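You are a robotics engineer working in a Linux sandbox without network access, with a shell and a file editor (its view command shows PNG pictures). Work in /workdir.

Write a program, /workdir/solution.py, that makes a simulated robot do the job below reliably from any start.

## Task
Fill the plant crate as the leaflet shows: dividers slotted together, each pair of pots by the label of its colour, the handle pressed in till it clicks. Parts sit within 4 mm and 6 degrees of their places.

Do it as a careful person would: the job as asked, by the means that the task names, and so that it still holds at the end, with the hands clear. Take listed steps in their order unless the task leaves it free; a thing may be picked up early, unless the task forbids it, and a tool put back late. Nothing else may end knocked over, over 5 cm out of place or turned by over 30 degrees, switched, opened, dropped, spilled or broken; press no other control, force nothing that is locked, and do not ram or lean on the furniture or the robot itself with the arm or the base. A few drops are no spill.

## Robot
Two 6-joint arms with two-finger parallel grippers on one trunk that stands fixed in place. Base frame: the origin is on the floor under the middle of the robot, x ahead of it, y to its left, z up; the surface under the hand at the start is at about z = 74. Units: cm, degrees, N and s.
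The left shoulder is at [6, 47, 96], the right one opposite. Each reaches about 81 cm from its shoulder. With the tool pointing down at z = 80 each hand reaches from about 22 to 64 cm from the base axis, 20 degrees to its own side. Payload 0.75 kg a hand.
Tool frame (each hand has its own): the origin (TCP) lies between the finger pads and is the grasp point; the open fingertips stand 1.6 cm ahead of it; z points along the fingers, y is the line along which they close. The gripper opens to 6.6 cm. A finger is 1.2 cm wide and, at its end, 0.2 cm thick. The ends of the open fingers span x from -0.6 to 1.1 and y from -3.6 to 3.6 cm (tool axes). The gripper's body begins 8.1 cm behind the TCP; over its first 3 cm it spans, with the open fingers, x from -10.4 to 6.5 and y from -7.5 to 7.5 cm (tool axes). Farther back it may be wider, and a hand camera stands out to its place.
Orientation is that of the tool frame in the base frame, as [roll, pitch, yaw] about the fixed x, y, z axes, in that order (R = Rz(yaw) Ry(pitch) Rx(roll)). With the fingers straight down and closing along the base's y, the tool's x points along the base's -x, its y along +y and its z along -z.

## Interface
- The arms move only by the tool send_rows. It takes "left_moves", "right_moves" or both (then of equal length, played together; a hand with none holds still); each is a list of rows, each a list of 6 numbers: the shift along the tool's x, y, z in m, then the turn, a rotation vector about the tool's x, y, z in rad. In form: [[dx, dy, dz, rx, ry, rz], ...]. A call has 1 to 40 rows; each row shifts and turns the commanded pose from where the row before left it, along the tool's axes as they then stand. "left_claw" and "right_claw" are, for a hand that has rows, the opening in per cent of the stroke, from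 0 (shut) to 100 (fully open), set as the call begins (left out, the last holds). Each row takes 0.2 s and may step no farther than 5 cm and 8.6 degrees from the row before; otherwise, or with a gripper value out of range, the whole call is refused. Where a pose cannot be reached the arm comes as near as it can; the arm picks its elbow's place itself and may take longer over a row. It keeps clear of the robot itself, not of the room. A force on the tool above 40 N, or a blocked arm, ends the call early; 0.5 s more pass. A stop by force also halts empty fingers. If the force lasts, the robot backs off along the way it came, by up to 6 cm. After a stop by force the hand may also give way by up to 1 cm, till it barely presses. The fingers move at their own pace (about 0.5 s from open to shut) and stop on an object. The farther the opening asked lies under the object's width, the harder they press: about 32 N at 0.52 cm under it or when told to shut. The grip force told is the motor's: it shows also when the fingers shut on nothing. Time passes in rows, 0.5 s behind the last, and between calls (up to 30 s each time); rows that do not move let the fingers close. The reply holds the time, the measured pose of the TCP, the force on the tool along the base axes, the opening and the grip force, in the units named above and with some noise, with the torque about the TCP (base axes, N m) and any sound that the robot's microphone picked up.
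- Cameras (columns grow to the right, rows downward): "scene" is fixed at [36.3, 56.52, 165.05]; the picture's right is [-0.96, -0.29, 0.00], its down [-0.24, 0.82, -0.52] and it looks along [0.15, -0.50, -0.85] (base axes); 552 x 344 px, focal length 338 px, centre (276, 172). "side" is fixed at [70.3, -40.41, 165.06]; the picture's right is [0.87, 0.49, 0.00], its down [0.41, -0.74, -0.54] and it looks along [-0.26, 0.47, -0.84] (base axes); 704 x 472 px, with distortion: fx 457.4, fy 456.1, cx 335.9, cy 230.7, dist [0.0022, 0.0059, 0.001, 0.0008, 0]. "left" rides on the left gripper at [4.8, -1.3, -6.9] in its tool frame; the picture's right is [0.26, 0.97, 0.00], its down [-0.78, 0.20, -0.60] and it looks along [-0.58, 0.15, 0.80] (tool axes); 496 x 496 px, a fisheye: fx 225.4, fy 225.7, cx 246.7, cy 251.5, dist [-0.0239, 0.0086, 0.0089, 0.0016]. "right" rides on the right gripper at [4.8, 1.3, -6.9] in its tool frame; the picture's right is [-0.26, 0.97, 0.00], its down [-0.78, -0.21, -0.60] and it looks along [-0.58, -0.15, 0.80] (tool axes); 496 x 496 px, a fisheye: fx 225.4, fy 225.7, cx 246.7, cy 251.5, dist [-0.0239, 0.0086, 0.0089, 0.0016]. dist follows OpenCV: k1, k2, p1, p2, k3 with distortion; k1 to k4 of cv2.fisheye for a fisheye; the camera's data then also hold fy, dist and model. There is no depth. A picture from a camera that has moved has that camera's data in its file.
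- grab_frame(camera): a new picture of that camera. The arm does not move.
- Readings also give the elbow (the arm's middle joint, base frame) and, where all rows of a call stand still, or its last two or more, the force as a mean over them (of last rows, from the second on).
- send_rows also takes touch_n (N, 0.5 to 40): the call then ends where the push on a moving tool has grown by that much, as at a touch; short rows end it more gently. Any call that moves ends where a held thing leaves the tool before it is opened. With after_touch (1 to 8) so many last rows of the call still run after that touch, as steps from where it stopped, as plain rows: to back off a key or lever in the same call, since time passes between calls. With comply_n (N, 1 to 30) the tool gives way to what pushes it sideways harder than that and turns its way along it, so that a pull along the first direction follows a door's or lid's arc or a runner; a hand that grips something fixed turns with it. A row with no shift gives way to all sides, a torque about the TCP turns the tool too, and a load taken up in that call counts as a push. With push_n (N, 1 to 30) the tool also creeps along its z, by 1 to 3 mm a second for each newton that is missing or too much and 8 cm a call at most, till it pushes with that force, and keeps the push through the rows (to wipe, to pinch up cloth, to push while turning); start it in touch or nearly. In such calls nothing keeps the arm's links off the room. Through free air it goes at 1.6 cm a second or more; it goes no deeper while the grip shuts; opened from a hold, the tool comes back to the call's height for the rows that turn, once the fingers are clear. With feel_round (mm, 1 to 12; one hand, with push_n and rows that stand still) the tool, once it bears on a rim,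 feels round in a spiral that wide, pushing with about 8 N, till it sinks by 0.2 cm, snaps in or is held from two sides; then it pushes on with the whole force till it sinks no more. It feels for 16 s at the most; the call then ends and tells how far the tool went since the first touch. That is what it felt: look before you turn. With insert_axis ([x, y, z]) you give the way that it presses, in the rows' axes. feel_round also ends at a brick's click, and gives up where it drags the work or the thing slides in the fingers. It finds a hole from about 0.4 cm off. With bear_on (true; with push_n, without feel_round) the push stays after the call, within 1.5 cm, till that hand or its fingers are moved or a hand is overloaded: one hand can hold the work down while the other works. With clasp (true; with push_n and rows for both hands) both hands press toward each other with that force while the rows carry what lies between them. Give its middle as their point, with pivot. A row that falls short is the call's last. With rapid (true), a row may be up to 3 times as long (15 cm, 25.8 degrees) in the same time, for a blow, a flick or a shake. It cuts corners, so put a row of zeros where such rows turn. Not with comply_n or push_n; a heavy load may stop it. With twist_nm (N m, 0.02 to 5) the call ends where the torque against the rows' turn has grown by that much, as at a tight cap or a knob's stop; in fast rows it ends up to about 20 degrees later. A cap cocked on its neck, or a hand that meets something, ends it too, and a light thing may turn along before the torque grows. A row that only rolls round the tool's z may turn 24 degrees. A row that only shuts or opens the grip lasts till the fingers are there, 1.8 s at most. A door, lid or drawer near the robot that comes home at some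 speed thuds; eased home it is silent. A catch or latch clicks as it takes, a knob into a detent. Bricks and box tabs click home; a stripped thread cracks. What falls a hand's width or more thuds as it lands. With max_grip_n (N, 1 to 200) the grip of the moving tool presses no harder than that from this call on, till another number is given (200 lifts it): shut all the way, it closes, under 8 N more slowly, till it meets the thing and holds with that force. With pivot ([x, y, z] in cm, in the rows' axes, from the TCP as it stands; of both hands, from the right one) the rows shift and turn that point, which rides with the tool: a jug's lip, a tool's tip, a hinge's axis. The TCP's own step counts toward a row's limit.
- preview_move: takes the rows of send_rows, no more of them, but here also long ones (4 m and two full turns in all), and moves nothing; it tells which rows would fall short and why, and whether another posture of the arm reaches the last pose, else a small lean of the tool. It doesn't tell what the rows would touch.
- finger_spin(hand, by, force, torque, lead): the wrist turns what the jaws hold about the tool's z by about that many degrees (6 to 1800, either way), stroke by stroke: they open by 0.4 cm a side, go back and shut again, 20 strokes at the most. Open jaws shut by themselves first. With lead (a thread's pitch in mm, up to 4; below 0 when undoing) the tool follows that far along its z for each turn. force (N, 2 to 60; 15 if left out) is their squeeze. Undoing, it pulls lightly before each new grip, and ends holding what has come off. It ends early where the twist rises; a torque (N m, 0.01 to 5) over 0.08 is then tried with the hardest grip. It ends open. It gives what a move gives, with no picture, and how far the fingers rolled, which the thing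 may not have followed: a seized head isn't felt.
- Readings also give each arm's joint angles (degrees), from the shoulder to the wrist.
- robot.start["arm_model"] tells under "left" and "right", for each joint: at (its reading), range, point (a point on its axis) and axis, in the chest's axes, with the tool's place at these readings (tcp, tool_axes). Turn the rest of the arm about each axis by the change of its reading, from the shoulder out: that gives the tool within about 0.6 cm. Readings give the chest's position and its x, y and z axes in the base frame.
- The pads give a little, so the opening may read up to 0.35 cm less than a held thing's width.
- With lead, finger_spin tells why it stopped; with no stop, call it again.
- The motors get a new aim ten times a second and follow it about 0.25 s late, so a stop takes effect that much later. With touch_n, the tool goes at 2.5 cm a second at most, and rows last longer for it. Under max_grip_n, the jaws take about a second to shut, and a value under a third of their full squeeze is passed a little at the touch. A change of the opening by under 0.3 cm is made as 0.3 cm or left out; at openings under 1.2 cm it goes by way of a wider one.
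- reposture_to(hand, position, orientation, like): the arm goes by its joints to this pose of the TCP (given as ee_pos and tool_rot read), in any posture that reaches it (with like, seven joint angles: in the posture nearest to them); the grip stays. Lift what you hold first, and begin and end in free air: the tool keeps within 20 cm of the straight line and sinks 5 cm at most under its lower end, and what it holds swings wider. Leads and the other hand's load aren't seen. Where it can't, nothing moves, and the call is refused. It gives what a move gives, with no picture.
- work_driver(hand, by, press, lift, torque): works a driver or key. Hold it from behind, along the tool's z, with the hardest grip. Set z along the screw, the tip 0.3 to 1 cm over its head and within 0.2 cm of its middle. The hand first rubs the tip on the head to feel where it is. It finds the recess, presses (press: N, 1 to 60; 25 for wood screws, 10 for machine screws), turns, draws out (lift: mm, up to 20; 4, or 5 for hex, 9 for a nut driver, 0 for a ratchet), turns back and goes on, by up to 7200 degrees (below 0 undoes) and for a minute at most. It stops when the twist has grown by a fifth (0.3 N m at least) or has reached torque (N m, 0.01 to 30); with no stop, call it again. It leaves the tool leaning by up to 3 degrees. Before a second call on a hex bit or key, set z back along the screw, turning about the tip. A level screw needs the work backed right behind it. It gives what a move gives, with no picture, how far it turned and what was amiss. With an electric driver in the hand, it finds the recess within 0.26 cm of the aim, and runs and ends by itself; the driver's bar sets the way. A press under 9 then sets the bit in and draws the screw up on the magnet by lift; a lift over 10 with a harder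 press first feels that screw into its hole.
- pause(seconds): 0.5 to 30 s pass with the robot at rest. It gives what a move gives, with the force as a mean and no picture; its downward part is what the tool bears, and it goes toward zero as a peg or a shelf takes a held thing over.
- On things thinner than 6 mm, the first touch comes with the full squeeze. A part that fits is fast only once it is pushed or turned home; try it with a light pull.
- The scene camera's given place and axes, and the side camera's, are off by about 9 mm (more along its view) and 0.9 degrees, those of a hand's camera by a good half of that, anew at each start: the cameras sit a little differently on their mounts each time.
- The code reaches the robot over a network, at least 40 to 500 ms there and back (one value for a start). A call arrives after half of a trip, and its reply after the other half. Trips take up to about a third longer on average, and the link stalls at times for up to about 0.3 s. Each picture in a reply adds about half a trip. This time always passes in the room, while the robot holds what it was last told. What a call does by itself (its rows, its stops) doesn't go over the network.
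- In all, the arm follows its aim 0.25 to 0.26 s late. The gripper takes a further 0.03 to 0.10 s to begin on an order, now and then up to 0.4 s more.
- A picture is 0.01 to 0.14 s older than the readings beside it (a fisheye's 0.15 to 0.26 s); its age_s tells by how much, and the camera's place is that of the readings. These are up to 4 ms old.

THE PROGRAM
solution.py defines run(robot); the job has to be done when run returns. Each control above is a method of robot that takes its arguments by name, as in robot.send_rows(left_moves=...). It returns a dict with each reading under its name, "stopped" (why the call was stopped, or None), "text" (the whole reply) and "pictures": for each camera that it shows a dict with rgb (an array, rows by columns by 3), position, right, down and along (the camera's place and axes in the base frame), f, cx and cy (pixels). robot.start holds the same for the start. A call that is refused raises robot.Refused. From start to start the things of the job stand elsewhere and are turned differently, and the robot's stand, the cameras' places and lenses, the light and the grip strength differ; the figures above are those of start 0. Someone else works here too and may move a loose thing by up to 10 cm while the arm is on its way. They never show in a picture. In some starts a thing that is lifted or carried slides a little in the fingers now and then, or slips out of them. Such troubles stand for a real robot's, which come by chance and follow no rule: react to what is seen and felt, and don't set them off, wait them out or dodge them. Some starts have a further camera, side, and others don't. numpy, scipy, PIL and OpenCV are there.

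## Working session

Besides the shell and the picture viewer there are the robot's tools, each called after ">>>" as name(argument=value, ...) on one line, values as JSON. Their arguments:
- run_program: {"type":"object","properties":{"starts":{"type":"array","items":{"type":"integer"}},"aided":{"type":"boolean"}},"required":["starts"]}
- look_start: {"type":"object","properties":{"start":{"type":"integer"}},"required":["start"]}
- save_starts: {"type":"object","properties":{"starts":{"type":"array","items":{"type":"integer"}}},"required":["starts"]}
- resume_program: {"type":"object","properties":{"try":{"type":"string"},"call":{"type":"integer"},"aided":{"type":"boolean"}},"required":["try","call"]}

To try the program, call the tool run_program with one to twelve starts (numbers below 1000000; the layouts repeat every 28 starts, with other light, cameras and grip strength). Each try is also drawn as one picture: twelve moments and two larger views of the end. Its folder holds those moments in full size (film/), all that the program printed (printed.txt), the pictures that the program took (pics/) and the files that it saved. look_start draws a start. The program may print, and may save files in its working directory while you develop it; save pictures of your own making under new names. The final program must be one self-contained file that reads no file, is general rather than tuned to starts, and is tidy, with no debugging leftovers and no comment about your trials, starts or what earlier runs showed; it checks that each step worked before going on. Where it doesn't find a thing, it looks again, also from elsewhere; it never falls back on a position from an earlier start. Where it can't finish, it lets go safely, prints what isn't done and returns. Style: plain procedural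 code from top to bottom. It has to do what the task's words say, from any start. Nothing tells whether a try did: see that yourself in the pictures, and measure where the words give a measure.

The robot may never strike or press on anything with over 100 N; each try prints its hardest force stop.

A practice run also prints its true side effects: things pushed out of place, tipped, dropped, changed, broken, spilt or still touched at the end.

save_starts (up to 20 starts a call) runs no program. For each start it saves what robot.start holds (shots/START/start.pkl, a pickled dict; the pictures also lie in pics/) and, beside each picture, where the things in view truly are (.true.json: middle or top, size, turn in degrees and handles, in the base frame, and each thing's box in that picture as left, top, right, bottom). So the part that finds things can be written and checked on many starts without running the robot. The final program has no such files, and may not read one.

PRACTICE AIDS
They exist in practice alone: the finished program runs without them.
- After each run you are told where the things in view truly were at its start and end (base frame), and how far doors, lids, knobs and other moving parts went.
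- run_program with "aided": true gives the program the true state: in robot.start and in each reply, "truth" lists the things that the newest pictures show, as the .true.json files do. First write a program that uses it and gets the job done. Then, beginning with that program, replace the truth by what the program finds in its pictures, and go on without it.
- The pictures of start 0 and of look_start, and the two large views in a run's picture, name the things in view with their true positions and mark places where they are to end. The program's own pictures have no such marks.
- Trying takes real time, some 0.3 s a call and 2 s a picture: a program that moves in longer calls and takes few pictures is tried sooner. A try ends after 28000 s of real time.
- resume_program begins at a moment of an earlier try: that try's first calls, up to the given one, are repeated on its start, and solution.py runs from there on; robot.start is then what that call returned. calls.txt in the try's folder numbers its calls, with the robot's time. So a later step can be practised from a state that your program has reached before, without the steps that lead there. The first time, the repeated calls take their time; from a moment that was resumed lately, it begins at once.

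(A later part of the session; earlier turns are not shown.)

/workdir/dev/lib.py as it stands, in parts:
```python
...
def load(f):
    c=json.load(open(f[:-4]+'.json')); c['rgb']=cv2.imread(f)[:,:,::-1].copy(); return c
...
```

```bash
cd /workdir; cat src/d_fit.py src/e_arm.py
```

```text
# ---------------------------------------------------------------- fitting shapes to pictures


def camera_pose(picture):
    axes = np.transpose([picture["right"], picture["down"], picture["along"]])
    return pose(picture["position"], Rotation.from_matrix(axes).as_matrix())


def project(picture, points):
    """Pixels of points given in the camera's axes."""
    x, y, z = np.moveaxis(points, -1, 0)
    if picture.get("model") == "fisheye":
        radius = np.hypot(x, y) + 1e-9
        angle = np.arctan2(radius, z)
        scale = angle * np.polyval(list(picture["dist"][::-1]) + [1], angle ** 2) / radius
    else:
        scale = 1 / np.maximum(z, 1e-3)
    return np.stack([picture["f"] * x * scale + picture["cx"],
                     picture.get("fy", picture["f"]) * y * scale + picture["cy"]], -1)


def in_view(picture, points):
    uv = project(picture, points)
    height, width = picture["rgb"].shape[:2]
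    inside = (uv > 4).all(-1) & (uv[..., 0] < width - 5) & (uv[..., 1] < height - 5) & (points[..., 2] > 0)
    if picture.get("model") == "fisheye":
        inside &= np.hypot(uv[..., 0] - width / 2, uv[..., 1] - height / 2) < width / 2 - 8
    return inside


def colours_at(picture, uv):
    if "smooth" not in picture:
        picture["smooth"] = cv2.GaussianBlur(picture["rgb"].astype(np.float32), (0, 0), 0.7)
    uv = uv.astype(np.float32)
    return cv2.remap(picture["smooth"], uv[..., 0], uv[..., 1], cv2.INTER_CUBIC, borderMode=cv2.BORDER_REPLICATE)


def hidden(eye, points, things, poses, skin=0.04):
    """Which points lie behind a solid, shrunk by the skin, as seen from the eye."""
    behind = np.zeros(len(points), bool)
    ways = unit(points - eye)
    for name, thing in things.items():
        to_middle = carry(poses[name], thing["middle"]) - eye
        near = np.flatnonzero(to_middle @ to_middle - (ways @ to_middle) ** 2 < (thing["size"] + 1) ** 2)
        if not len(near):
            continue
        back = inverse(poses[name])
        start = carry(back, eye)
        rays = carry(back, points[near]) - start
        for planes, _ in thing["solids"]:
            gap = -(planes[:, :3] @ start + planes[:, 3] + skin)
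            if (gap > 0).all():
                continue
            slope = rays @ planes[:, :3].T
            at = gap / np.where(np.abs(slope) < 1e-9, 1e-9, slope)
            enter = np.where(slope < 0, at, 0).max(1)
            leave = np.where(slope >= 0, at, 1).min(1)
            behind[near] |= enter < np.minimum(leave, 1)
    return behind


def scan(picture, camera, name, things, poses, reach):
    """Edge strength across each visible edge sample of a thing, up to reach pixels to both sides."""
    edges, T, eye = things[name]["edges"], poses[name], poses[camera][:3, 3]
    back = inverse(poses[camera])
    points = carry(T, edges[:, :3])
    tangent, inward = edges[:, 3:6] @ T[:3, :3].T, edges[:, 6:9] @ T[:3, :3].T
    radius, flare, ray = edges[:, 12:13], edges[:, 13:], points - eye
    aside = np.cross(tangent, ray)
    away = (flare * (tangent * ray).sum(1)[:, None] - np.abs(radius)) / np.linalg.norm(aside, axis=1)[:, None]
    out = away * np.cross(unit(aside), tangent) + np.sign(radius) * np.sqrt(np.maximum(1 - away ** 2, 0)) * unit(aside)
    points, inward, tangent = points + np.abs(radius) * out, inward - np.abs(radius) * out, tangent + flare * out
    keep = in_view(picture, carry(back, points)) & (np.abs(away[:, 0]) < 0.9)
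    keep &= np.linalg.norm(np.cross(tangent, unit(points - eye)), axis=1) > 0.2
    keep[keep] = ~hidden(eye, points[keep], things, poses)
    if not keep.any():
        return None
    points, tangent, inward, weights = points[keep], tangent[keep], inward[keep], edges[keep, 9:12]
    uv = project(picture, carry(back, points))
    rate = np.stack([project(picture, carry(back, points + d)) - uv for d in np.eye(3) * 1e-3], -1) * 1e3
    along = unit(np.einsum("nij,nj->ni", rate, tangent))
    across = np.c_[-along[:, 1], along[:, 0]]
    rate = np.einsum("ni,nij->nj", across, rate)
    side = np.where((rate * inward).sum(1) < 0, -1, 1)[:, None]
    across, rate = across * side, rate * side
    offsets = np.arange(-2 * reach - 2, 2 * reach + 3) / 2
    lanes = uv[:, None] + offsets[:, None] * across[:, None]
    colour = sum(colours_at(picture, lanes + k * along[:, None]) for k in (-0.8, 0, 0.8)) / 3
    change = colour[:, 2:] - colour[:, :-2]
    strength = np.where(weights.any(1)[:, None], np.einsum("nkc,nc->nk", change, weights),
                        np.linalg.norm(change, axis=2) * 0.6)
    level = (colour.mean((1, 2))[:, None] + 40) / 170
    return {"camera": camera, "name": name, "points": points, "rate": rate, "uv": uv, "across": across,
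            "index": np.flatnonzero(keep), "strength": np.maximum(strength, 0) / level}


def nearest_edges(strength):
    """Offset in pixels and trust of the likeliest edge on each scan line."""
    middle = strength.shape[1] // 2
    inner = strength[:, 1:-1]
    peak = (inner >= strength[:, :-2]) & (inner > strength[:, 2:]) & (inner > 3)
    far = (np.arange(1, strength.shape[1] - 1) - middle) / middle
    merit = peak * inner / (inner + 15) * np.exp(-1.5 * far ** 2)
    best = merit.argmax(1) + 1
    before, top, after = (strength[np.arange(len(best)), best + k] for k in (-1, 0, 1))
    shift = 0.5 * (before - after) / np.minimum(before - 2 * top + after, -1e-6)
    return (best + np.clip(shift, -1, 1) - middle) / 2, (merit.max(1) > 0) * top / (top + 10)


def edge_jacobian(lines, poses, free):
    J = np.zeros((len(lines["points"]), 6 * len(free)))
    for name, sign in ((lines["name"], 1), (lines["camera"], -1)):
        if name in free:
            k = 6 * free.index(name)
            J[:, k:k + 6] += sign * np.c_[lines["rate"], np.cross(lines["points"] - poses[name][:3, 3], lines["rate"])]
    return J


def tie(a, b, expected, shift, angle, at=(0, 0, 0)):
    """Belief that b stands at the expected pose in a: spreads in cm and degrees, about a point or axes fixed in b."""
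    spread = np.r_[np.broadcast_to(shift, 3), np.radians(np.broadcast_to(angle, 3))]
    at = pose(at) if np.ndim(at) == 1 else at
    return a, b, expected @ at, spread, at


def tie_equations(ties, poses, free):
    H, g = np.eye(6 * len(free)) * 1e-6, np.zeros(6 * len(free))
    for a, b, expected, spread, at in ties:
        A, B = poses[a] @ expected, poses[b] @ at
        to_own = np.kron(np.eye(2), A[:3, :3].T) / spread[:, None]
        J = np.zeros((6, 6 * len(free)))
        for name, sign in ((b, 1), (a, -1)):
            if name in free:
                k = 6 * free.index(name)
                lever = np.eye(6)
                lever[:3, 3:] = -skew(B[:3, 3] - poses[name][:3, 3])
                J[:, k:k + 6] += sign * to_own @ lever
        H += J.T @ J
        g -= J.T @ (to_own @ step_between(A, B))
    return H, g


def scan_all(views, things, poses, reach):
    found = [scan(picture, camera, name, things, poses, reach) for picture, camera, names in views for name in names]
    return [lines for lines in found if lines is not None]


def apply_step(poses, free, step):
    for k, name in enumerate(free):
        poses[name] = nudge(poses[name], step[6 * k:6 * k + 6])


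def search(views, things, poses, free, ties, reach):
    """Coarse fit: draws poses from what the ties allow and narrows down on those that meet most edges."""
    found = scan_all(views, things, poses, reach)
    if not found:
        return
    J = np.vstack([edge_jacobian(lines, poses, free) for lines in found])
    strength = np.vstack([lines["strength"] for lines in found])
    random = np.random.default_rng(0)
    pick = random.permutation(len(J))[:400]
    J, strength = J[pick], strength[pick] / (strength[pick] + 12)
    H, g = tie_equations(ties, poses, free)
    expected = np.linalg.solve(H, g)
    mean, cov = expected, np.linalg.inv(H)
    rows, last = np.arange(len(J)), strength.shape[1] - 1
    for blur in np.geomspace(max(1.0, reach / 6), 0.7, 7):
        merit = gaussian_filter1d(strength, 2 * blur, axis=1, mode="constant")
        merit[:, [0, -1]] = 0
        steps = random.multivariate_normal(mean, cov, 1500, check_valid="ignore")
        column = np.clip(np.rint(2 * steps @ J.T).astype(int) + last // 2, 0, last)
        score = merit[rows, column].mean(1)
        doubt = np.einsum("ni,ij,nj->n", steps - expected, H, steps - expected)
        best = steps[np.argsort(0.002 * doubt * score.max() - score)[:40]]
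        mean, cov = best.mean(0), 1.5 * np.cov(best.T) + 0.02 * cov
    apply_step(poses, free, best[:10].mean(0))


def refine(views, things, poses, free, ties, reaches=(4, 3, 2, 2)):
    """Fine fit of the free poses. Returns for each camera and thing: edges met, and edges in view."""
    tally = {}
    for reach in reaches:
        found = scan_all(views, things, poses, reach)
        if not found:
            break
        J = np.vstack([edge_jacobian(lines, poses, free) for lines in found])
        offset, trust = np.hstack([nearest_edges(lines["strength"]) for lines in found])
        H, g = tie_equations(ties, poses, free)
        step = np.zeros(len(g))
        for width in np.geomspace(reach / 2, 0.2 * reach + 0.1, 5):
            weight = trust / (1 + ((offset - J @ step) / width) ** 2) ** 2
            step = np.linalg.solve(H + J.T @ (weight[:, None] * J), g + J.T @ (weight * offset))
        apply_step(poses, free, step)
        met = (np.abs(offset - J @ step) < 0.9) & (trust > 0.3)
        for lines, part in zip(found, np.split(met, np.cumsum([len(lines["uv"]) for lines in found]))):
            tally[lines["camera"], lines["name"]] = (int(part.sum()), len(part))
    return tally

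# ---------------------------------------------------------------- arms
# A hand has three poses: as commanded, as read from its motors, and as it truly is.
# The command lies off the reading by the arm's sag, and on the move also by each joint's friction.
# The truth lies off the reading by a bias (joint offsets and a small rest), learnt from pictures.

JOINTS = [0, 1, 3, 4, 5, 6]
DOWN = np.diag([-1.0, 1.0, -1.0])
STROKE = 6.6
WRIST = 20.0
REACH = 58.8


class Trouble(Exception):
    """A step of the job that could not be done."""


def forward(hand, joints):
    """Tool pose at these joint angles (rad), and how each joint moves the tool."""
    T, axes, points = np.eye(4), [], []
    for axis, point, angle in zip(hand.axes, hand.points, joints - hand.zero):
        axes.append(T[:3, :3] @ axis)
        points.append(carry(T, point))
        R = cv2.Rodrigues(axis * angle)[0]
        T = T @ pose(point - R @ point, R)
    T = T @ hand.tool_at_zero
    return T, np.c_[np.cross(axes, T[:3, 3] - points), axes].T


def joints_for(hand, T, joints):
    scale = np.repeat([1 / WRIST, 1], 3)
    for _ in range(30):
        now, J = forward(hand, joints)
        J = J * scale[:, None]
        step = np.linalg.solve(J.T @ J + 1e-4 * np.eye(6), J.T @ (scale * step_between(now, T)))
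        joints = joints + step * min(1, 0.3 / (np.abs(step).max() + 1e-12))
        joints = np.clip(joints, *hand.limits.T)
        if np.abs(step).max() < 1e-5:
            break
    return joints


def stretch(hand, T):
    """Distance from shoulder to wrist for this tool pose."""
    return np.linalg.norm(carry(T, (0, 0, -WRIST)) - hand.points[1])


def take_readings(hand, reply):
    hand.read = pose(reply[hand.name + "_ee_pos"], turn(*reply[hand.name + "_tool_rot"]))
    hand.joints = np.radians(reply[hand.name + "_joint angles"])[JOINTS]
    hand.gap = reply[hand.name + "_finger_gap"]


def make_hand(robot, name):
    model = robot.start["arm_model"][name]
    chest = np.array(robot.start["chest position"])
    hand = SimpleNamespace(robot=robot, name=name, side=1 if name == "left" else -1, holds=None, grip=None)
    hand.axes = unit(np.array(model["axis"])[JOINTS])
    hand.points = np.array(model["point"])[JOINTS] + chest
    hand.zero = np.radians(model["at"])[JOINTS]
    hand.limits = np.radians(model["range"])[JOINTS]
    hand.tool_at_zero = pose(model["tcp"] + chest, Rotation.from_matrix(np.transpose(model["tool_axes"])).as_matrix())
    take_readings(hand, robot.start)
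    hand.command = hand.aim = hand.read
    hand.sag, hand.friction, hand.bias = np.zeros(6), np.zeros(6), np.zeros(12)
    hand.bias_doubt = np.diag(np.r_[np.radians([0.7, 0.7, 1.2, 2, 2.5, 4]), [0.2] * 3, np.radians([0.4] * 3)] ** 2)
    hand.mount = hand.given_mount = inverse(hand.read) @ camera_pose(robot.start["pictures"][name])
    return hand


def bias_map(hand, joints):
    return np.c_[forward(hand, joints)[1], np.eye(6)]


def true_pose(hand):
    return nudge(hand.read, bias_map(hand, hand.joints) @ hand.bias)


def reading_for(hand, T, joints):
    """What the motors read when the tool truly is at T."""
    read = T
    for _ in range(2):
        joints = joints_for(hand, read, joints)
        read = nudge(T, -bias_map(hand, joints) @ hand.bias)
    return read


def learn_bias(hand, seen):
    """Takes in that a picture showed the tool at this pose."""
    H, doubt = bias_map(hand, hand.joints), hand.bias_doubt
    doubt[6:, 6:] += np.diag(np.r_[[0.1] * 3, np.radians([0.25] * 3)] ** 2)
    gain = doubt @ H.T @ np.linalg.inv(H @ doubt @ H.T + np.diag(np.r_[[0.005] * 3, [2e-4] * 3] ** 2))
    hand.bias = hand.bias + gain @ (step_between(hand.read, seen) - H @ hand.bias)
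    hand.bias_doubt = doubt - gain @ H @ doubt


def send(hand, commands, gap=None, **options):
    """Leads the command through these poses, a row for each where the step allows it."""
    rows, at = [], hand.command
    for T in commands:
        step = step_between(at, T)
        count = int(max(1, np.ceil(np.linalg.norm(step[:3]) / 4.8), np.ceil(np.linalg.norm(step[3:]) / 0.14)))
        for _ in range(count):
            rows.append((np.r_[step[:3] @ at[:3, :3] / 100, step[3:] @ at[:3, :3]] / count).tolist())
            at = nudge(at, step / count)
    if gap is not None:
        options[hand.name + "_claw"] = float(np.clip(100 * gap / STROKE, 0, 100))
    for first in range(0, len(rows), 40):
        reply = hand.robot.send_rows(**{hand.name + "_moves": rows[first:first + 40]}, **options)
        take_readings(hand, reply)
        hand.command = at
        if reply["stopped"] or any("out of reach" in key for key in reply):
            hand.command = hand.aim = hand.read
            break
    return reply


def stroke(hand, stops, pace=2.5, blocked=False, **options):
    """Moves the tool through true poses, pace cm a row, with each joint's friction added on the way.
    Unless the way may be blocked, what it then falls short by is put down to sag."""
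    aim, strain, commands = hand.aim, np.zeros(6), []
    joints = joints_for(hand, aim, hand.joints)
    for T, speed in zip(stops, np.broadcast_to(pace, len(stops))):
        step = step_between(aim, reading_for(hand, T, joints))
        count = int(max(1, np.ceil(np.linalg.norm(step[:3]) / speed),
                        np.ceil(np.degrees(np.linalg.norm(step[3:])) / min(7, 1 + 3 * speed))))
        for _ in range(count):
            aim = nudge(aim, step / count)
            before, joints = joints, joints_for(hand, aim, joints)
            strain = np.clip(strain + 8 * (joints - before), -hand.friction, hand.friction)
            commands.append(nudge(aim, hand.sag + forward(hand, joints)[1] @ strain))
    hand.aim = aim
    reply = send(hand, commands + commands[-1:] * 2 + [nudge(aim, hand.sag)], **options)
    if not blocked and hand.aim is aim:
        hand.aim, hand.sag = hand.read, step_between(hand.read, hand.command)
    return reply


def miss(hand, T):
    """How far the tool is from T, counting a turn by what it does 10 cm away."""
    step = step_between(true_pose(hand), T)
    return max(np.linalg.norm(step[:3]), 10 * np.linalg.norm(step[3:]))


def move(hand, stops, within=1.0, pace=2.5, **options):
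    """A stroke, and further ones until the tool is that near to the last stop."""
    reply = stroke(hand, stops, pace, **options)
    for _ in range(4):
        if reply["stopped"] or miss(hand, stops[-1]) < within:
            break
        reply = stroke(hand, stops[-1:], np.min(pace))
    return reply


def set_gap(hand, gap, **options):
    return send(hand, [hand.command] * 2, gap, **options)


def measure_friction(hand):
    """Comes to the same command from both sides; each joint stops short by its friction."""
    joints = joints_for(hand, hand.command, hand.joints)
    way = np.array([1, -1, 1, 1, -1, 1])
    ends = []
    for side in (way, -way):
        send(hand, [forward(hand, joints + np.radians(swing) * side)[0] for swing in (3, 3, 1.5, 0)])
        ends.append(hand.joints)
    hand.friction = np.maximum((ends[0] - ends[1]) / 2 * way, np.radians(0.1))
    hand.kicks = np.tile(hand.friction + np.radians(0.1), (2, 1))
    send(hand, [forward(hand, joints - hand.friction * way)[0]])
    hand.aim, hand.sag = hand.read, step_between(hand.read, hand.command)


def kick(hand, turns):
    """Turns single joints by small angles, each with one short push past its friction; the others rest."""
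    J, before = forward(hand, hand.joints)[1], hand.read
    moving = np.flatnonzero(turns)
    way = (turns[moving] > 0).astype(int)
    push = turns.copy()
    push[moving] += np.sign(turns[moving]) * hand.kicks[way, moving]
    send(hand, [nudge(hand.command, J @ push), nudge(hand.command, J @ turns / 2)])
    scale = np.repeat([1, 5], 3)
    done = np.linalg.lstsq(J[:, moving] * scale[:, None], step_between(before, hand.read) * scale, rcond=None)[0]
    short = (turns[moving] - done) * np.sign(turns[moving])
    hand.kicks[way, moving] = np.clip(hand.kicks[way, moving] + 0.6 * short, 0, hand.friction[moving] + 0.015)
    hand.aim, hand.sag = hand.read, step_between(hand.read, hand.command)


def facing(yaw, lean=0.0):
    """Fingers down, the camera looking along yaw, the fingertips leaning that way too."""
    return turn(0, -lean, yaw) @ DOWN
```

```bash
cd /workdir; cat src/f_find.py src/g_look.py dev/x2.py dev/lib.py dev/t_survey.py
```

```text
# ---------------------------------------------------------------- finding things from afar

CELL = 0.5


def level_grid(half_x, half_y):
    x, y = np.meshgrid(np.arange(-half_x, half_x + 0.1, CELL), np.arange(-half_y, half_y + 0.1, CELL), indexing="ij")
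    return np.stack([x, y, 0 * x], -1)


def top_view(picture, camera, points):
    """The picture's colours at a grid of points, and where it shows them."""
    points = carry(inverse(camera), points)
    return colours_at(picture, project(picture, points)), in_view(picture, points)


def blueness(colour):
    return (colour[..., 2] - colour[..., 0]) / (colour.sum(-1) + 60)


def find_rectangle(views, grid, half_x, half_y, margin, yaws):
    """Pose of the rectangle that stands out most from its margin in these top views (values, where seen)."""
    spots = level_grid(*[np.ceil(np.hypot(half_x, half_y) + margin)] * 2)
    best = (-np.inf, None)
    for yaw in yaws:
        outside = (np.abs(spots @ turn(z=yaw))[..., :2] - (half_x, half_y)).max(-1)
        inner, outer = ((outside > low) & (outside <= low + margin) for low in (-margin, 0))
        score = 0
        for values, seen in views:
            means = []
            for band in (inner, outer):
                total, share = (cv2.filter2D(layer.astype(np.float32), -1, band / band.sum(),
                                             borderType=cv2.BORDER_CONSTANT) for layer in (values * seen, seen))
                means.append(total / (share + 1e-3))
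            score = score + (means[0] - means[1]) * share
        at = np.unravel_index(np.argmax(score), score.shape)
        if score[at] > best[0]:
            best = (score[at], pose(grid[at], turn(z=yaw)))
    return best[1]


def guess_board(pictures):
    grid = level_grid(45, 75) + (48, 0, BOARD_TOP)
    views = []
    for picture in pictures:
        colour, seen = top_view(picture, camera_pose(picture), grid)
        views.append((blueness(colour), seen & (colour.max(-1) > 60)))
    return find_rectangle(views, grid, 16, 43, 4, range(-30, 31, 3))


# ---------------------------------------------------------------- keeping track of things
# job.things holds the shapes and job.poses the poses of all that is known, hands and cameras included.
# job.seats holds the pose in the crate of each part that is already in it.


def trace(*words):
    print(*words)


def shoot(job, hand):
    picture = job.robot.grab_frame(camera=hand.name)["pictures"][hand.name]
    hand.read = camera_pose(picture) @ inverse(hand.given_mount)
    return picture


def place_riders(job):
    """Brings the poses of what rides on a hand or in the crate up to date."""
    for hand in job.hands:
        job.poses[hand.name] = true_pose(hand)
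        job.poses[hand.name + " camera"] = job.poses[hand.name] @ hand.mount
        job.things[hand.name] = fingers_shape(hand.gap)[1]
        if hand.holds:
            job.poses[hand.holds] = job.poses[hand.name] @ hand.grip
    for name, seat in job.seats.items():
        job.poses[name] = job.poses["crate"] @ seat


def stays(job, name, shift, angle, at=(0, 0, 0)):
    """Belief that a thing is about where it is thought to be."""
    return tie("board", name, inverse(job.poses["board"]) @ job.poses[name], shift, angle, at)


def standing(job, name, shift, angle):
    return stays(job, name, (shift, shift, 0.01), (0.03, 0.03, angle))


def camera_stays(job, hand, shift, angle):
    return stays(job, hand.name + " camera", shift, angle, inverse(hand.mount)[:3, 3])


def share(tally, name):
    """Which share of a thing's edges in view was met; none where too few were in view."""
    met, seen = np.sum([(0, 0)] + [count for (_, thing), count in tally.items() if thing == name], axis=0)
    return met / max(seen, 20)


def calibrate_camera(hand, shots):
    """Finds how the camera sits on the hand from the fingers' edges in these (picture, opening)."""
    things = {k: fingers_shape(gap)[0] for k, (_, gap) in enumerate(shots)}
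    views = [(picture, "camera", [k]) for k, (picture, _) in enumerate(shots)]
    ties = [tie(0, "camera", hand.given_mount, 0.7, 0.35)]
    best = -1
    for reach in (20, 40, 60, 90):
        poses = {**dict.fromkeys(things, np.eye(4)), "camera": hand.given_mount}
        for width in (reach, reach // 2, 10):
            search(views, things, poses, ["camera"], ties, width)
        met, seen = np.sum(list(refine(views, things, poses, ["camera"], ties).values()), axis=0)
        if met / seen > best:
            best, hand.mount = met / seen, poses["camera"]
        if best > 0.85:
            break
    return best


def lookout(job, hand, along, yaw=0.0):
    """Tool pose from which a hand's camera overlooks the board's whole depth."""
    T = job.poses["board"] @ pose((-8, along, 21), facing(yaw, 20))
    while stretch(hand, T) > REACH - 1:
        T[:2, 3] += unit(hand.points[1, :2] - T[:2, 3])
    return T


def aimed_at(views, names):
    return [(picture, camera, names) for picture, camera, _ in views]


def find_board(job, hands, pictures):
    """Fixes the board's pose from the first pictures of the hands, whose positions are read better than their turns."""
    things, poses = job.things, job.poses
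    place_riders(job)
    views = [(picture, hand.name + " camera", ["board"]) for hand, picture in zip(hands, pictures)]
    poses["base"] = np.eye(4)
    ties = [tie("base", "board", poses["board"], (3, 3, 0.2), (0.2, 0.2, 4))]
    for hand, view in zip(hands, views):
        ties.append(tie("base", view[1], poses[view[1]], 0.4, 2.5, inverse(hand.mount)[:3, 3]))
        for reach, shift, angle in ((60, 2, 3), (25, 0.8, 1.5), (10, 0.3, 0.6)):
            search([view], things, poses, [view[1]], [camera_stays(job, hand, shift, angle)], reach)
    tally = refine(views, things, poses, ["board"] + [view[1] for view in views], ties, (6, 4, 3, 2, 2))
    for hand in hands:
        learn_bias(hand, poses[hand.name + " camera"] @ inverse(hand.mount))
    return min(met / seen for met, seen in tally.values()) if tally else 0


def find_crate(job, views):
    """Looks for the crate all over the board."""
    board = job.poses["board"]
    grid = level_grid(16, 43) + (0, 0, RIM / 2)
    tops = [top_view(picture, inverse(board) @ job.poses[camera], grid) for picture, camera, _ in views]
    tops = [(-blueness(colour), seen & (colour.max(-1) > 80)) for colour, seen in tops]
    job.poses["crate"] = board @ pose((0, 0, -RIM / 2)) @ find_rectangle(tops, grid, 7.5, 10.8, 2.5, range(-40, 41, 5))
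    job.things["crate"] = crate_shape()
    views = aimed_at(views, ["crate"])
    for reach, shift, angle in ((30, 1.5, 5), (10, 0.4, 1.5)):
        search(views, job.things, job.poses, ["crate"], [standing(job, "crate", shift, angle)], reach)
    ties = [standing(job, "crate", 1, 3)] + [stays(job, camera, 0.3, 0.7) for _, camera, _ in views]
    tally = refine(aimed_at(views, ["board", "crate"]), job.things, job.poses, [t[1] for t in ties], ties, (6, 4, 3, 2))
    return share(tally, "crate")


def balanced(job, picture, camera, points):
    """Colours at these points, rid of the picture's cast by way of the board's blue, and where they are in view."""
    colour, seen = top_view(picture, job.poses[camera], carry(job.poses["board"], level_grid(16, 43)[::4, ::4]))
    blue = colour[seen & (blueness(colour) >= np.median(blueness(colour)[seen]))]
    colour, seen = top_view(picture, job.poses[camera], points)
    return colour * BOARD_BLUE / np.median(blue, axis=0), seen


def covered(eye, points, things, poses):
    """Which of these points have one of the things in front of them or right behind."""
    beyond = points + 8 * unit(points - eye)
    return hidden(eye, beyond.reshape(-1, 3), things, poses, -0.5).reshape(points.shape[:-1])


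def lying(place, yaw):
    """Pose of a pot on its side on a level surface, its middle over this place, its plant toward yaw."""
    return pose(place, turn(z=yaw)) @ pose((0, 0, 2.03), turn(y=79.5)) @ pose((0, 0, -2.2))


def fit_pot(job, views, start, reach, shift):
    name = "pot"
    things, poses = {**job.things, name: pot_shape()}, {**job.poses, name: start}
    views = aimed_at(views, [name])
    level = pose(rotation=start[:3, :3].T @ poses["board"][:3, :3])
    upright = start[2, 2] > 0.9
    for width, spread in ((reach, shift), (6, 0.3)):
        belief = [tie("board", name, inverse(poses["board"]) @ poses[name], (spread, spread, 0.03),
                      (0.1, 0.1, 0.1 if upright else 12 * spread), pose((0, 0, 2.2)) @ level)]
        search(views, things, poses, [name], belief, width)
    return share(refine(views, things, poses, [name], belief, (3, 2)), name), poses[name]


def tints(colour):
    """How far a balanced colour is that of a purple, green or yellow plant, or of clay: each from 0 to 1."""
    red, green, blue = np.moveaxis((colour + 5) / (colour + 5).sum(-1, keepdims=True), -1, 0)
    lead = [np.minimum(red, blue - 0.02) - green, green - np.maximum(red, blue) - 0.02,
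            np.minimum(green - blue - 0.1, green - red + 0.12), np.minimum(red - green - 0.1, green - blue)]
    return np.clip(np.stack(lead, -1) / 0.03, 0, 1)


def tint_of(job, views, points, blind):
    """Votes for each of the three colours at these points, which the blind things may hide."""
    votes = np.zeros(3)
    for picture, camera, _ in views:
        colour, seen = balanced(job, picture, camera, points)
        seen[seen] = ~hidden(job.poses[camera][:3, 3], points[seen], *blind)
        votes += tints(colour[seen])[:, :3].sum(0)
    return votes


def find_pots(job, views, count):
    """Up to so many pots that aren't known yet: their poses, and the votes for their plants' colours."""
    board = job.poses["board"]
    spots = level_grid(26, 53)[::2, ::2]
    grid = carry(board, spots + (0, 0, 3.3))
    eyes, signs, sights = [job.poses[camera][:3, 3] for _, camera, _ in views], [], []
    for eye, (picture, camera, _) in zip(eyes, views):
        colour, seen = balanced(job, picture, camera, grid)
        sights.append(seen & ~covered(eye, grid, job.things, job.poses))
        signs.append(tints(colour).max(-1) * sights[-1])
    found = []
    for _ in range(count + 8):
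        merit = cv2.GaussianBlur(np.sum(signs, 0) / np.maximum(np.sum(sights, 0), 1), (0, 0), 1.4)
        at = np.unravel_index(np.argmax(merit), merit.shape)
        if len(found) == count or merit[at] < 0.15:
            break
        place = spots[at]
        floors = [z for z, possible in ((0, (np.abs(place[:2]) < (18, 45)).all()),
                                        (-BOARD_THICKNESS, (np.abs(place[:2]) > (15, 42)).any())) if possible]
        fits = [fit_pot(job, views, board @ pose(place + (0, 0, z)), 24, 1.3) for z in floors]
        if max(met for met, _ in fits) < 0.6:
            fits += [fit_pot(job, views, board @ lying(place + (0, 0, z), yaw), 20, 1.0)
                     for z in floors for yaw in range(0, 360, 45)]
        met, T = max(fits, key=lambda fit: fit[0])
        middle = carry(T, (0, 0, 2.2))
        trace("  pot?", place[:2], round(merit[at], 2), round(met, 2), carry(inverse(board), middle), round(T[2, 2], 2))
        is_pot = met > 0.45 and all(np.linalg.norm(carry(other, (0, 0, 2.2)) - middle) > 3.5 for other, _ in found)
        if is_pot:
            clay = {"pot": shape([], pot_shape()["solids"][:1])}
            plant = np.vstack([level_grid(1.5, 1.5) * 0.8 + (0, 0, z) for z in (5, 5.8)])
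            found.append((T, tint_of(job, views, carry(T, plant), ({**job.things, **clay}, {**job.poses, "pot": T}))))
        for eye, sign in zip(eyes, signs):
            sign[np.linalg.norm(spots - place, axis=-1) < 2] = 0
            sign[is_pot & covered(eye, grid, {"pot": pot_shape()}, {"pot": T})] = 0
    return found


import pickle
def run(robot):
    np.set_printoptions(suppress=True,linewidth=220,precision=2)
    job=SimpleNamespace(robot=robot,hands=[make_hand(robot,n) for n in('left','right')],seats={},things={'board':board_shape()},poses={'board':guess_board(robot.start['pictures'].values())})
    L,R=job.hands; out=[]
    for h,y in((L,18),(R,-25)):
        T=lookout(job,h,y); move(h,[T]); measure_friction(h); print(h.name,'friction',np.degrees(h.friction))
        shots=[(robot.start['pictures'][h.name],h.gap)]
        set_gap(h,4.4); shots.append((shoot(job,h),h.gap)); set_gap(h,6.6); shots.append((shoot(job,h),h.gap))
        print('cal',round(calibrate_camera(h,shots),2),step_between(h.given_mount,h.mount)*[1,1,1,57,57,57])
        out.append((h.name,dict(shots[-1][0]),true_pose(h),h.mount))
    for h,y,yaw in((R,-8,25),(R,-36,0),(L,28,-45)):
        T=lookout(job,h,y,yaw); stroke(h,[T]); print('miss',step_between(T,true_pose(h))*[1,1,1,57,57,57]); out.append((h.name,shoot(job,h),true_pose(h),h.mount))
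    for o in out: o[1].pop('smooth',0)
    pickle.dump((job.poses['board'],out),open('log.pkl','wb'))
import glob,pickle,json,os,time
for _f in sorted(glob.glob('/workdir/src/[a-y]_*.py')): exec(compile(open(_f).read(),_f,'exec'))
np.set_printoptions(precision=2,suppress=True,linewidth=200)
def load(f):
    c=json.load(open(f[:-4]+'.json')); c['rgb']=cv2.imread(f)[:,:,::-1].copy(); return c
def cam_pose(c): return pose(c['position'],Rotation.from_matrix(np.array([c['right'],c['down'],c['along']]).T).as_matrix())
def truth(s):
    th={}
    for f in glob.glob(f'/workdir/shots/{s}/pics/*.true.json'):
        for t in json.load(open(f))['things']: th[(t['name'],tuple(t['centre']))]=t
    return list(th.values())
def start(s): return pickle.load(open(f'/workdir/shots/{s}/start.pkl','rb'))
def draw(pic,cam,things,poses,names=None,s=3):
    im=cv2.resize(pic['rgb'][:,:,::-1],None,fx=s,fy=s,interpolation=cv2.INTER_CUBIC)
    for n in names or things:
        if not len(things[n]['edges']): continue
        l=scan(pic,cam,n,things,poses,2)
        if l is None: continue
        o,t=nearest_edges(l['strength'])
        for (u,v),oo,tt in zip(l['uv'],o,t):
            cv2.circle(im,(int((u+.5)*s*16-8),int((v+.5)*s*16-8)),int(7*s),(0,255,0) if abs(oo)<.9 and tt>.3 else (0,0,255),-1,cv2.LINE_AA,4)
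    return im
from lib import *
import lib,sys; lib.trace=lambda *a:0
trace=lambda *a:0
for s in map(int,sys.argv[1:]):
    B,out=pickle.load(open(f'../runs/012_start{s}/log.pkl','rb')); st=start(s); rb=SimpleNamespace(start=st); tr=truth(s); t0=time.time()
    job=SimpleNamespace(robot=rb,hands=[make_hand(rb,n) for n in('left','right')],seats={},pots={},things={'board':board_shape()},poses={'board':B})
    for h,o in zip(job.hands,out): h.read=o[2]; h.joints=joints_for(h,h.read,h.joints); h.mount=o[3]
    m=find_board(job,job.hands,[o[1] for o in out[:2]]); views=[(o[1],o[0]+' camera',None) for o in out[:2]]
    b=[t for t in tr if 'board' in t['name']][0]['centre']; Bt=pose((b[0],b[1],75.2)); toT=Bt@inverse(job.poses['board'])
    c=find_crate(job,views); ct=[t for t in tr if 'plant crate' in t['name']][0]['centre']
    print(s,'board',round(m,2),step_between(Bt,job.poses['board'])*[1,1,1,57,57,57],'crate',round(c,2),(toT@job.poses['crate'])[:2,3]-ct[:2],round(heading(toT@job.poses['crate']),2),round(time.time()-t0,1))
    if len(sys.argv)==2: cv2.imwrite('m1.png',np.hstack([draw(p,c,job.things,job.poses,s=2)[:620][::-1,::-1] for p,c,_ in views]))
    for T,col in find_pots(job,views,6):
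        p=carry(toT@T,(0,0,3.05)); t=min((t for t in tr if 'pup' in t['name']),key=lambda t:np.linalg.norm(p-t['centre'])); print('',t['name'][7:-4],round(np.linalg.norm(p-t['centre']),2),col.round().astype(int),end=';')
    print(round(time.time()-t0,1))
```

View /workdir/start0/pics/000_side.png

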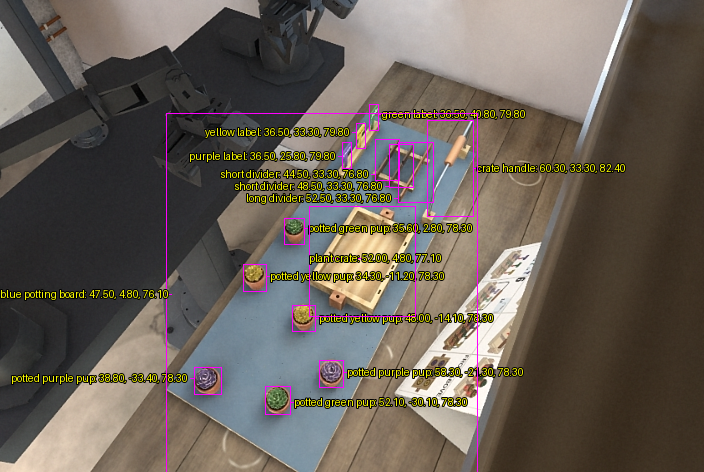

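```bash
cd /workdir; ls runs runs/012_start14 runs/012_start14/pics; cat dev/mont.py; cat shots/0/pics/*side*.true.json | python3 -c "
import json,sys
d=json.load(sys.stdin)
for k,v in d.items():
    if k!='things': print(k,v)
for t in d['things']: print(t)
"
```

```text
runs:
002_start1
004_start12
005_start12
006_start12
007_start12
008_start1
008_start4
008_start8
009_start12
010_start12
011_start12
012_start14
012_start19
012_start22
012_start26
012_start4
012_start7

runs/012_start14:
calls.txt
film
film.png
log.pkl
pics
printed.txt
solution.py

runs/012_start14/pics:
000_left.json
000_left.png
000_right.json
000_right.png
000_scene.json
000_scene.png
000_side.json
000_side.png
007_left.json
007_left.png
010_left.json
010_left.png
017_right.json
017_right.png
019_right.json
019_right.png
022_right.json
022_right.png
024_right.json
024_right.png
027_left.json
027_left.png
import cv2,numpy as np,sys
# mont.py out cols scale rot files...
out=sys.argv[1];cols=int(sys.argv[2]);sc=float(sys.argv[3]);rot=int(sys.argv[4])
ims=[]
for f in sys.argv[5:]:
    im=cv2.imread(f)
    if rot: im=im[::-1,::-1].copy()
    im=cv2.resize(im,None,fx=sc,fy=sc,interpolation=cv2.INTER_CUBIC if sc>1 else cv2.INTER_AREA)
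    cv2.putText(im,f.split('/')[-1][:-4],(3,14),0,0.5,(0,255,255),1)
    ims.append(im)
H=max(i.shape[0] for i in ims);W=max(i.shape[1] for i in ims)
ims=[np.pad(i,((0,H-i.shape[0]),(0,W-i.shape[1]),(0,0))) for i in ims]
while len(ims)%cols: ims.append(ims[0]*0)
cv2.imwrite(out,np.vstack([np.hstack(ims[i:i+cols]) for i in range(0,len(ims),cols)]))
time_s 0.0
{'name': 'short divider', 'centre': [44.5, 33.3, 76.8], 'size': [13.4, 0.4, 2.6], 'yaw': -90.0, 'tilt': 0, 'foot_top_z': [75.5, 78.1], 'box': [375, 139, 399, 180]}
{'name': 'short divider', 'centre': [48.5, 33.3, 76.8], 'size': [13.4, 0.4, 2.6], 'yaw': -90.0, 'tilt': 0, 'foot_top_z': [75.5, 78.1], 'box': [389, 144, 413, 187]}
{'name': 'long divider', 'centre': [52.5, 33.3, 76.8], 'size': [20.0, 0.4, 2.6], 'yaw': -90.0, 'tilt': 0, 'foot_top_z': [75.5, 78.1], 'box': [398, 142, 433, 202]}
{'name': 'potted purple pup', 'centre': [58.3, -21.3, 78.3], 'size': [4.5, 4.5, 6.1], 'yaw': 169.0, 'tilt': 0, 'foot_top_z': [75.2, 81.3], 'box': [319, 360, 343, 387]}
{'name': 'potted purple pup', 'centre': [38.8, -33.4, 78.3], 'size': [4.5, 4.5, 6.1], 'yaw': -112.0, 'tilt': 0, 'foot_top_z': [75.2, 81.3], 'box': [194, 367, 221, 394]}
{'name': 'purple label', 'centre': [36.5, 25.8, 79.8], 'size': [4.2, 0.3, 8.6], 'yaw': -90.0, 'tilt': 0, 'foot_top_z': [75.5, 84.1], 'box': [342, 142, 351, 168]}
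{'name': 'potted green pup', 'centre': [35.6, 2.8, 78.3], 'size': [4.5, 4.5, 6.1], 'yaw': 161.0, 'tilt': 0, 'foot_top_z': [75.2, 81.3], 'box': [284, 218, 304, 244]}
{'name': 'potted green pup', 'centre': [52.1, -30.1, 78.3], 'size': [4.5, 4.5, 6.1], 'yaw': -109.0, 'tilt': 0, 'foot_top_z': [75.2, 81.3], 'box': [265, 386, 290, 414]}
{'name': 'green label', 'centre': [36.5, 40.8, 79.8], 'size': [4.2, 0.3, 8.6], 'yaw': -90.0, 'tilt': 0, 'foot_top_z': [75.5, 84.1], 'box': [369, 104, 378, 130]}
{'name': 'potted yellow pup', 'centre': [34.3, -11.2, 78.3], 'size': [4.5, 4.5, 6.1], 'yaw': -84.0, 'tilt': 0, 'foot_top_z': [75.2, 81.3], 'box': [243, 264, 266, 291]}
{'name': 'potted yellow pup', 'centre': [48.0, -14.1, 78.3], 'size': [4.5, 4.5, 6.1], 'yaw': 111.0, 'tilt': 0, 'foot_top_z': [75.2, 81.3], 'box': [292, 305, 315, 331]}
{'name': 'yellow label', 'centre': [36.5, 33.3, 79.8], 'size': [4.2, 0.3, 8.6], 'yaw': -90.0, 'tilt': 0, 'foot_top_z': [75.5, 84.1], 'box': [356, 123, 365, 148]}
{'name': 'crate handle', 'centre': [60.3, 33.3, 82.4], 'size': [24.6, 2.0, 13.5], 'yaw': -90.0, 'tilt': 2, 'foot_top_z': [75.6, 89.1], 'box': [427, 120, 473, 216]}
{'name': 'blue potting board', 'centre': [47.5, 4.8, 76.1], 'size': [86.0, 32.0, 4.2], 'yaw': -90.0, 'tilt': 0, 'foot_top_z': [74.0, 78.2], 'box': [166, 113, 477, 478]}
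{'name': 'plant crate', 'centre': [52.0, 4.8, 77.1], 'size': [26.0, 15.0, 3.8], 'yaw': -90.0, 'tilt': 0, 'foot_top_z': [75.2, 79.0], 'box': [309, 206, 415, 316]}
```

```bash
cd /workdir/dev; python3 mont.py m1.png 2 1.6 1 ../runs/012_start14/pics/010_left.png ../runs/012_start14/pics/027_left.png ../runs/012_start14/pics/019_right.png ../runs/012_start14/pics/022_right.png; cat ../runs/012_start14/printed.txt; cat ../runs/012_start14/calls.txt | head -30
```

```text
left friction [0.2  0.95 0.3  0.25 0.15 0.3 ]
cal 0.96 [ 0.68  0.32 -0.4  -0.35  0.35 -0.08]
right friction [0.15 1.15 0.6  0.2  0.3  0.25]
cal 0.97 [ 0.29 -0.31 -0.04  0.32 -0.16 -0.55]
miss [ 0.02  0.06 -0.1  -0.68 -0.1   0.36]
miss [-0.1  -0.11  0.26  1.03 -0.2   0.08]
miss [ 0.12  0.07  0.3  -0.35 -0.22 -0.03]
1 3.7 s send_rows
2 5.2 s send_rows
3 6.7 s send_rows
4 7.6 s send_rows
5 8.9 s send_rows
6 9.1 s grab_frame
7 10.5 s send_rows
8 10.7 s grab_frame
9 13.4 s send_rows
10 14.9 s send_rows
11 16.4 s send_rows
12 17.3 s send_rows
13 18.6 s send_rows
14 18.8 s grab_frame
15 20.2 s send_rows
16 20.4 s grab_frame
17 23.3 s send_rows
18 23.5 s grab_frame
19 27.3 s send_rows
20 27.5 s grab_frame
21 30.3 s send_rows
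22 30.5 s grab_frame
```

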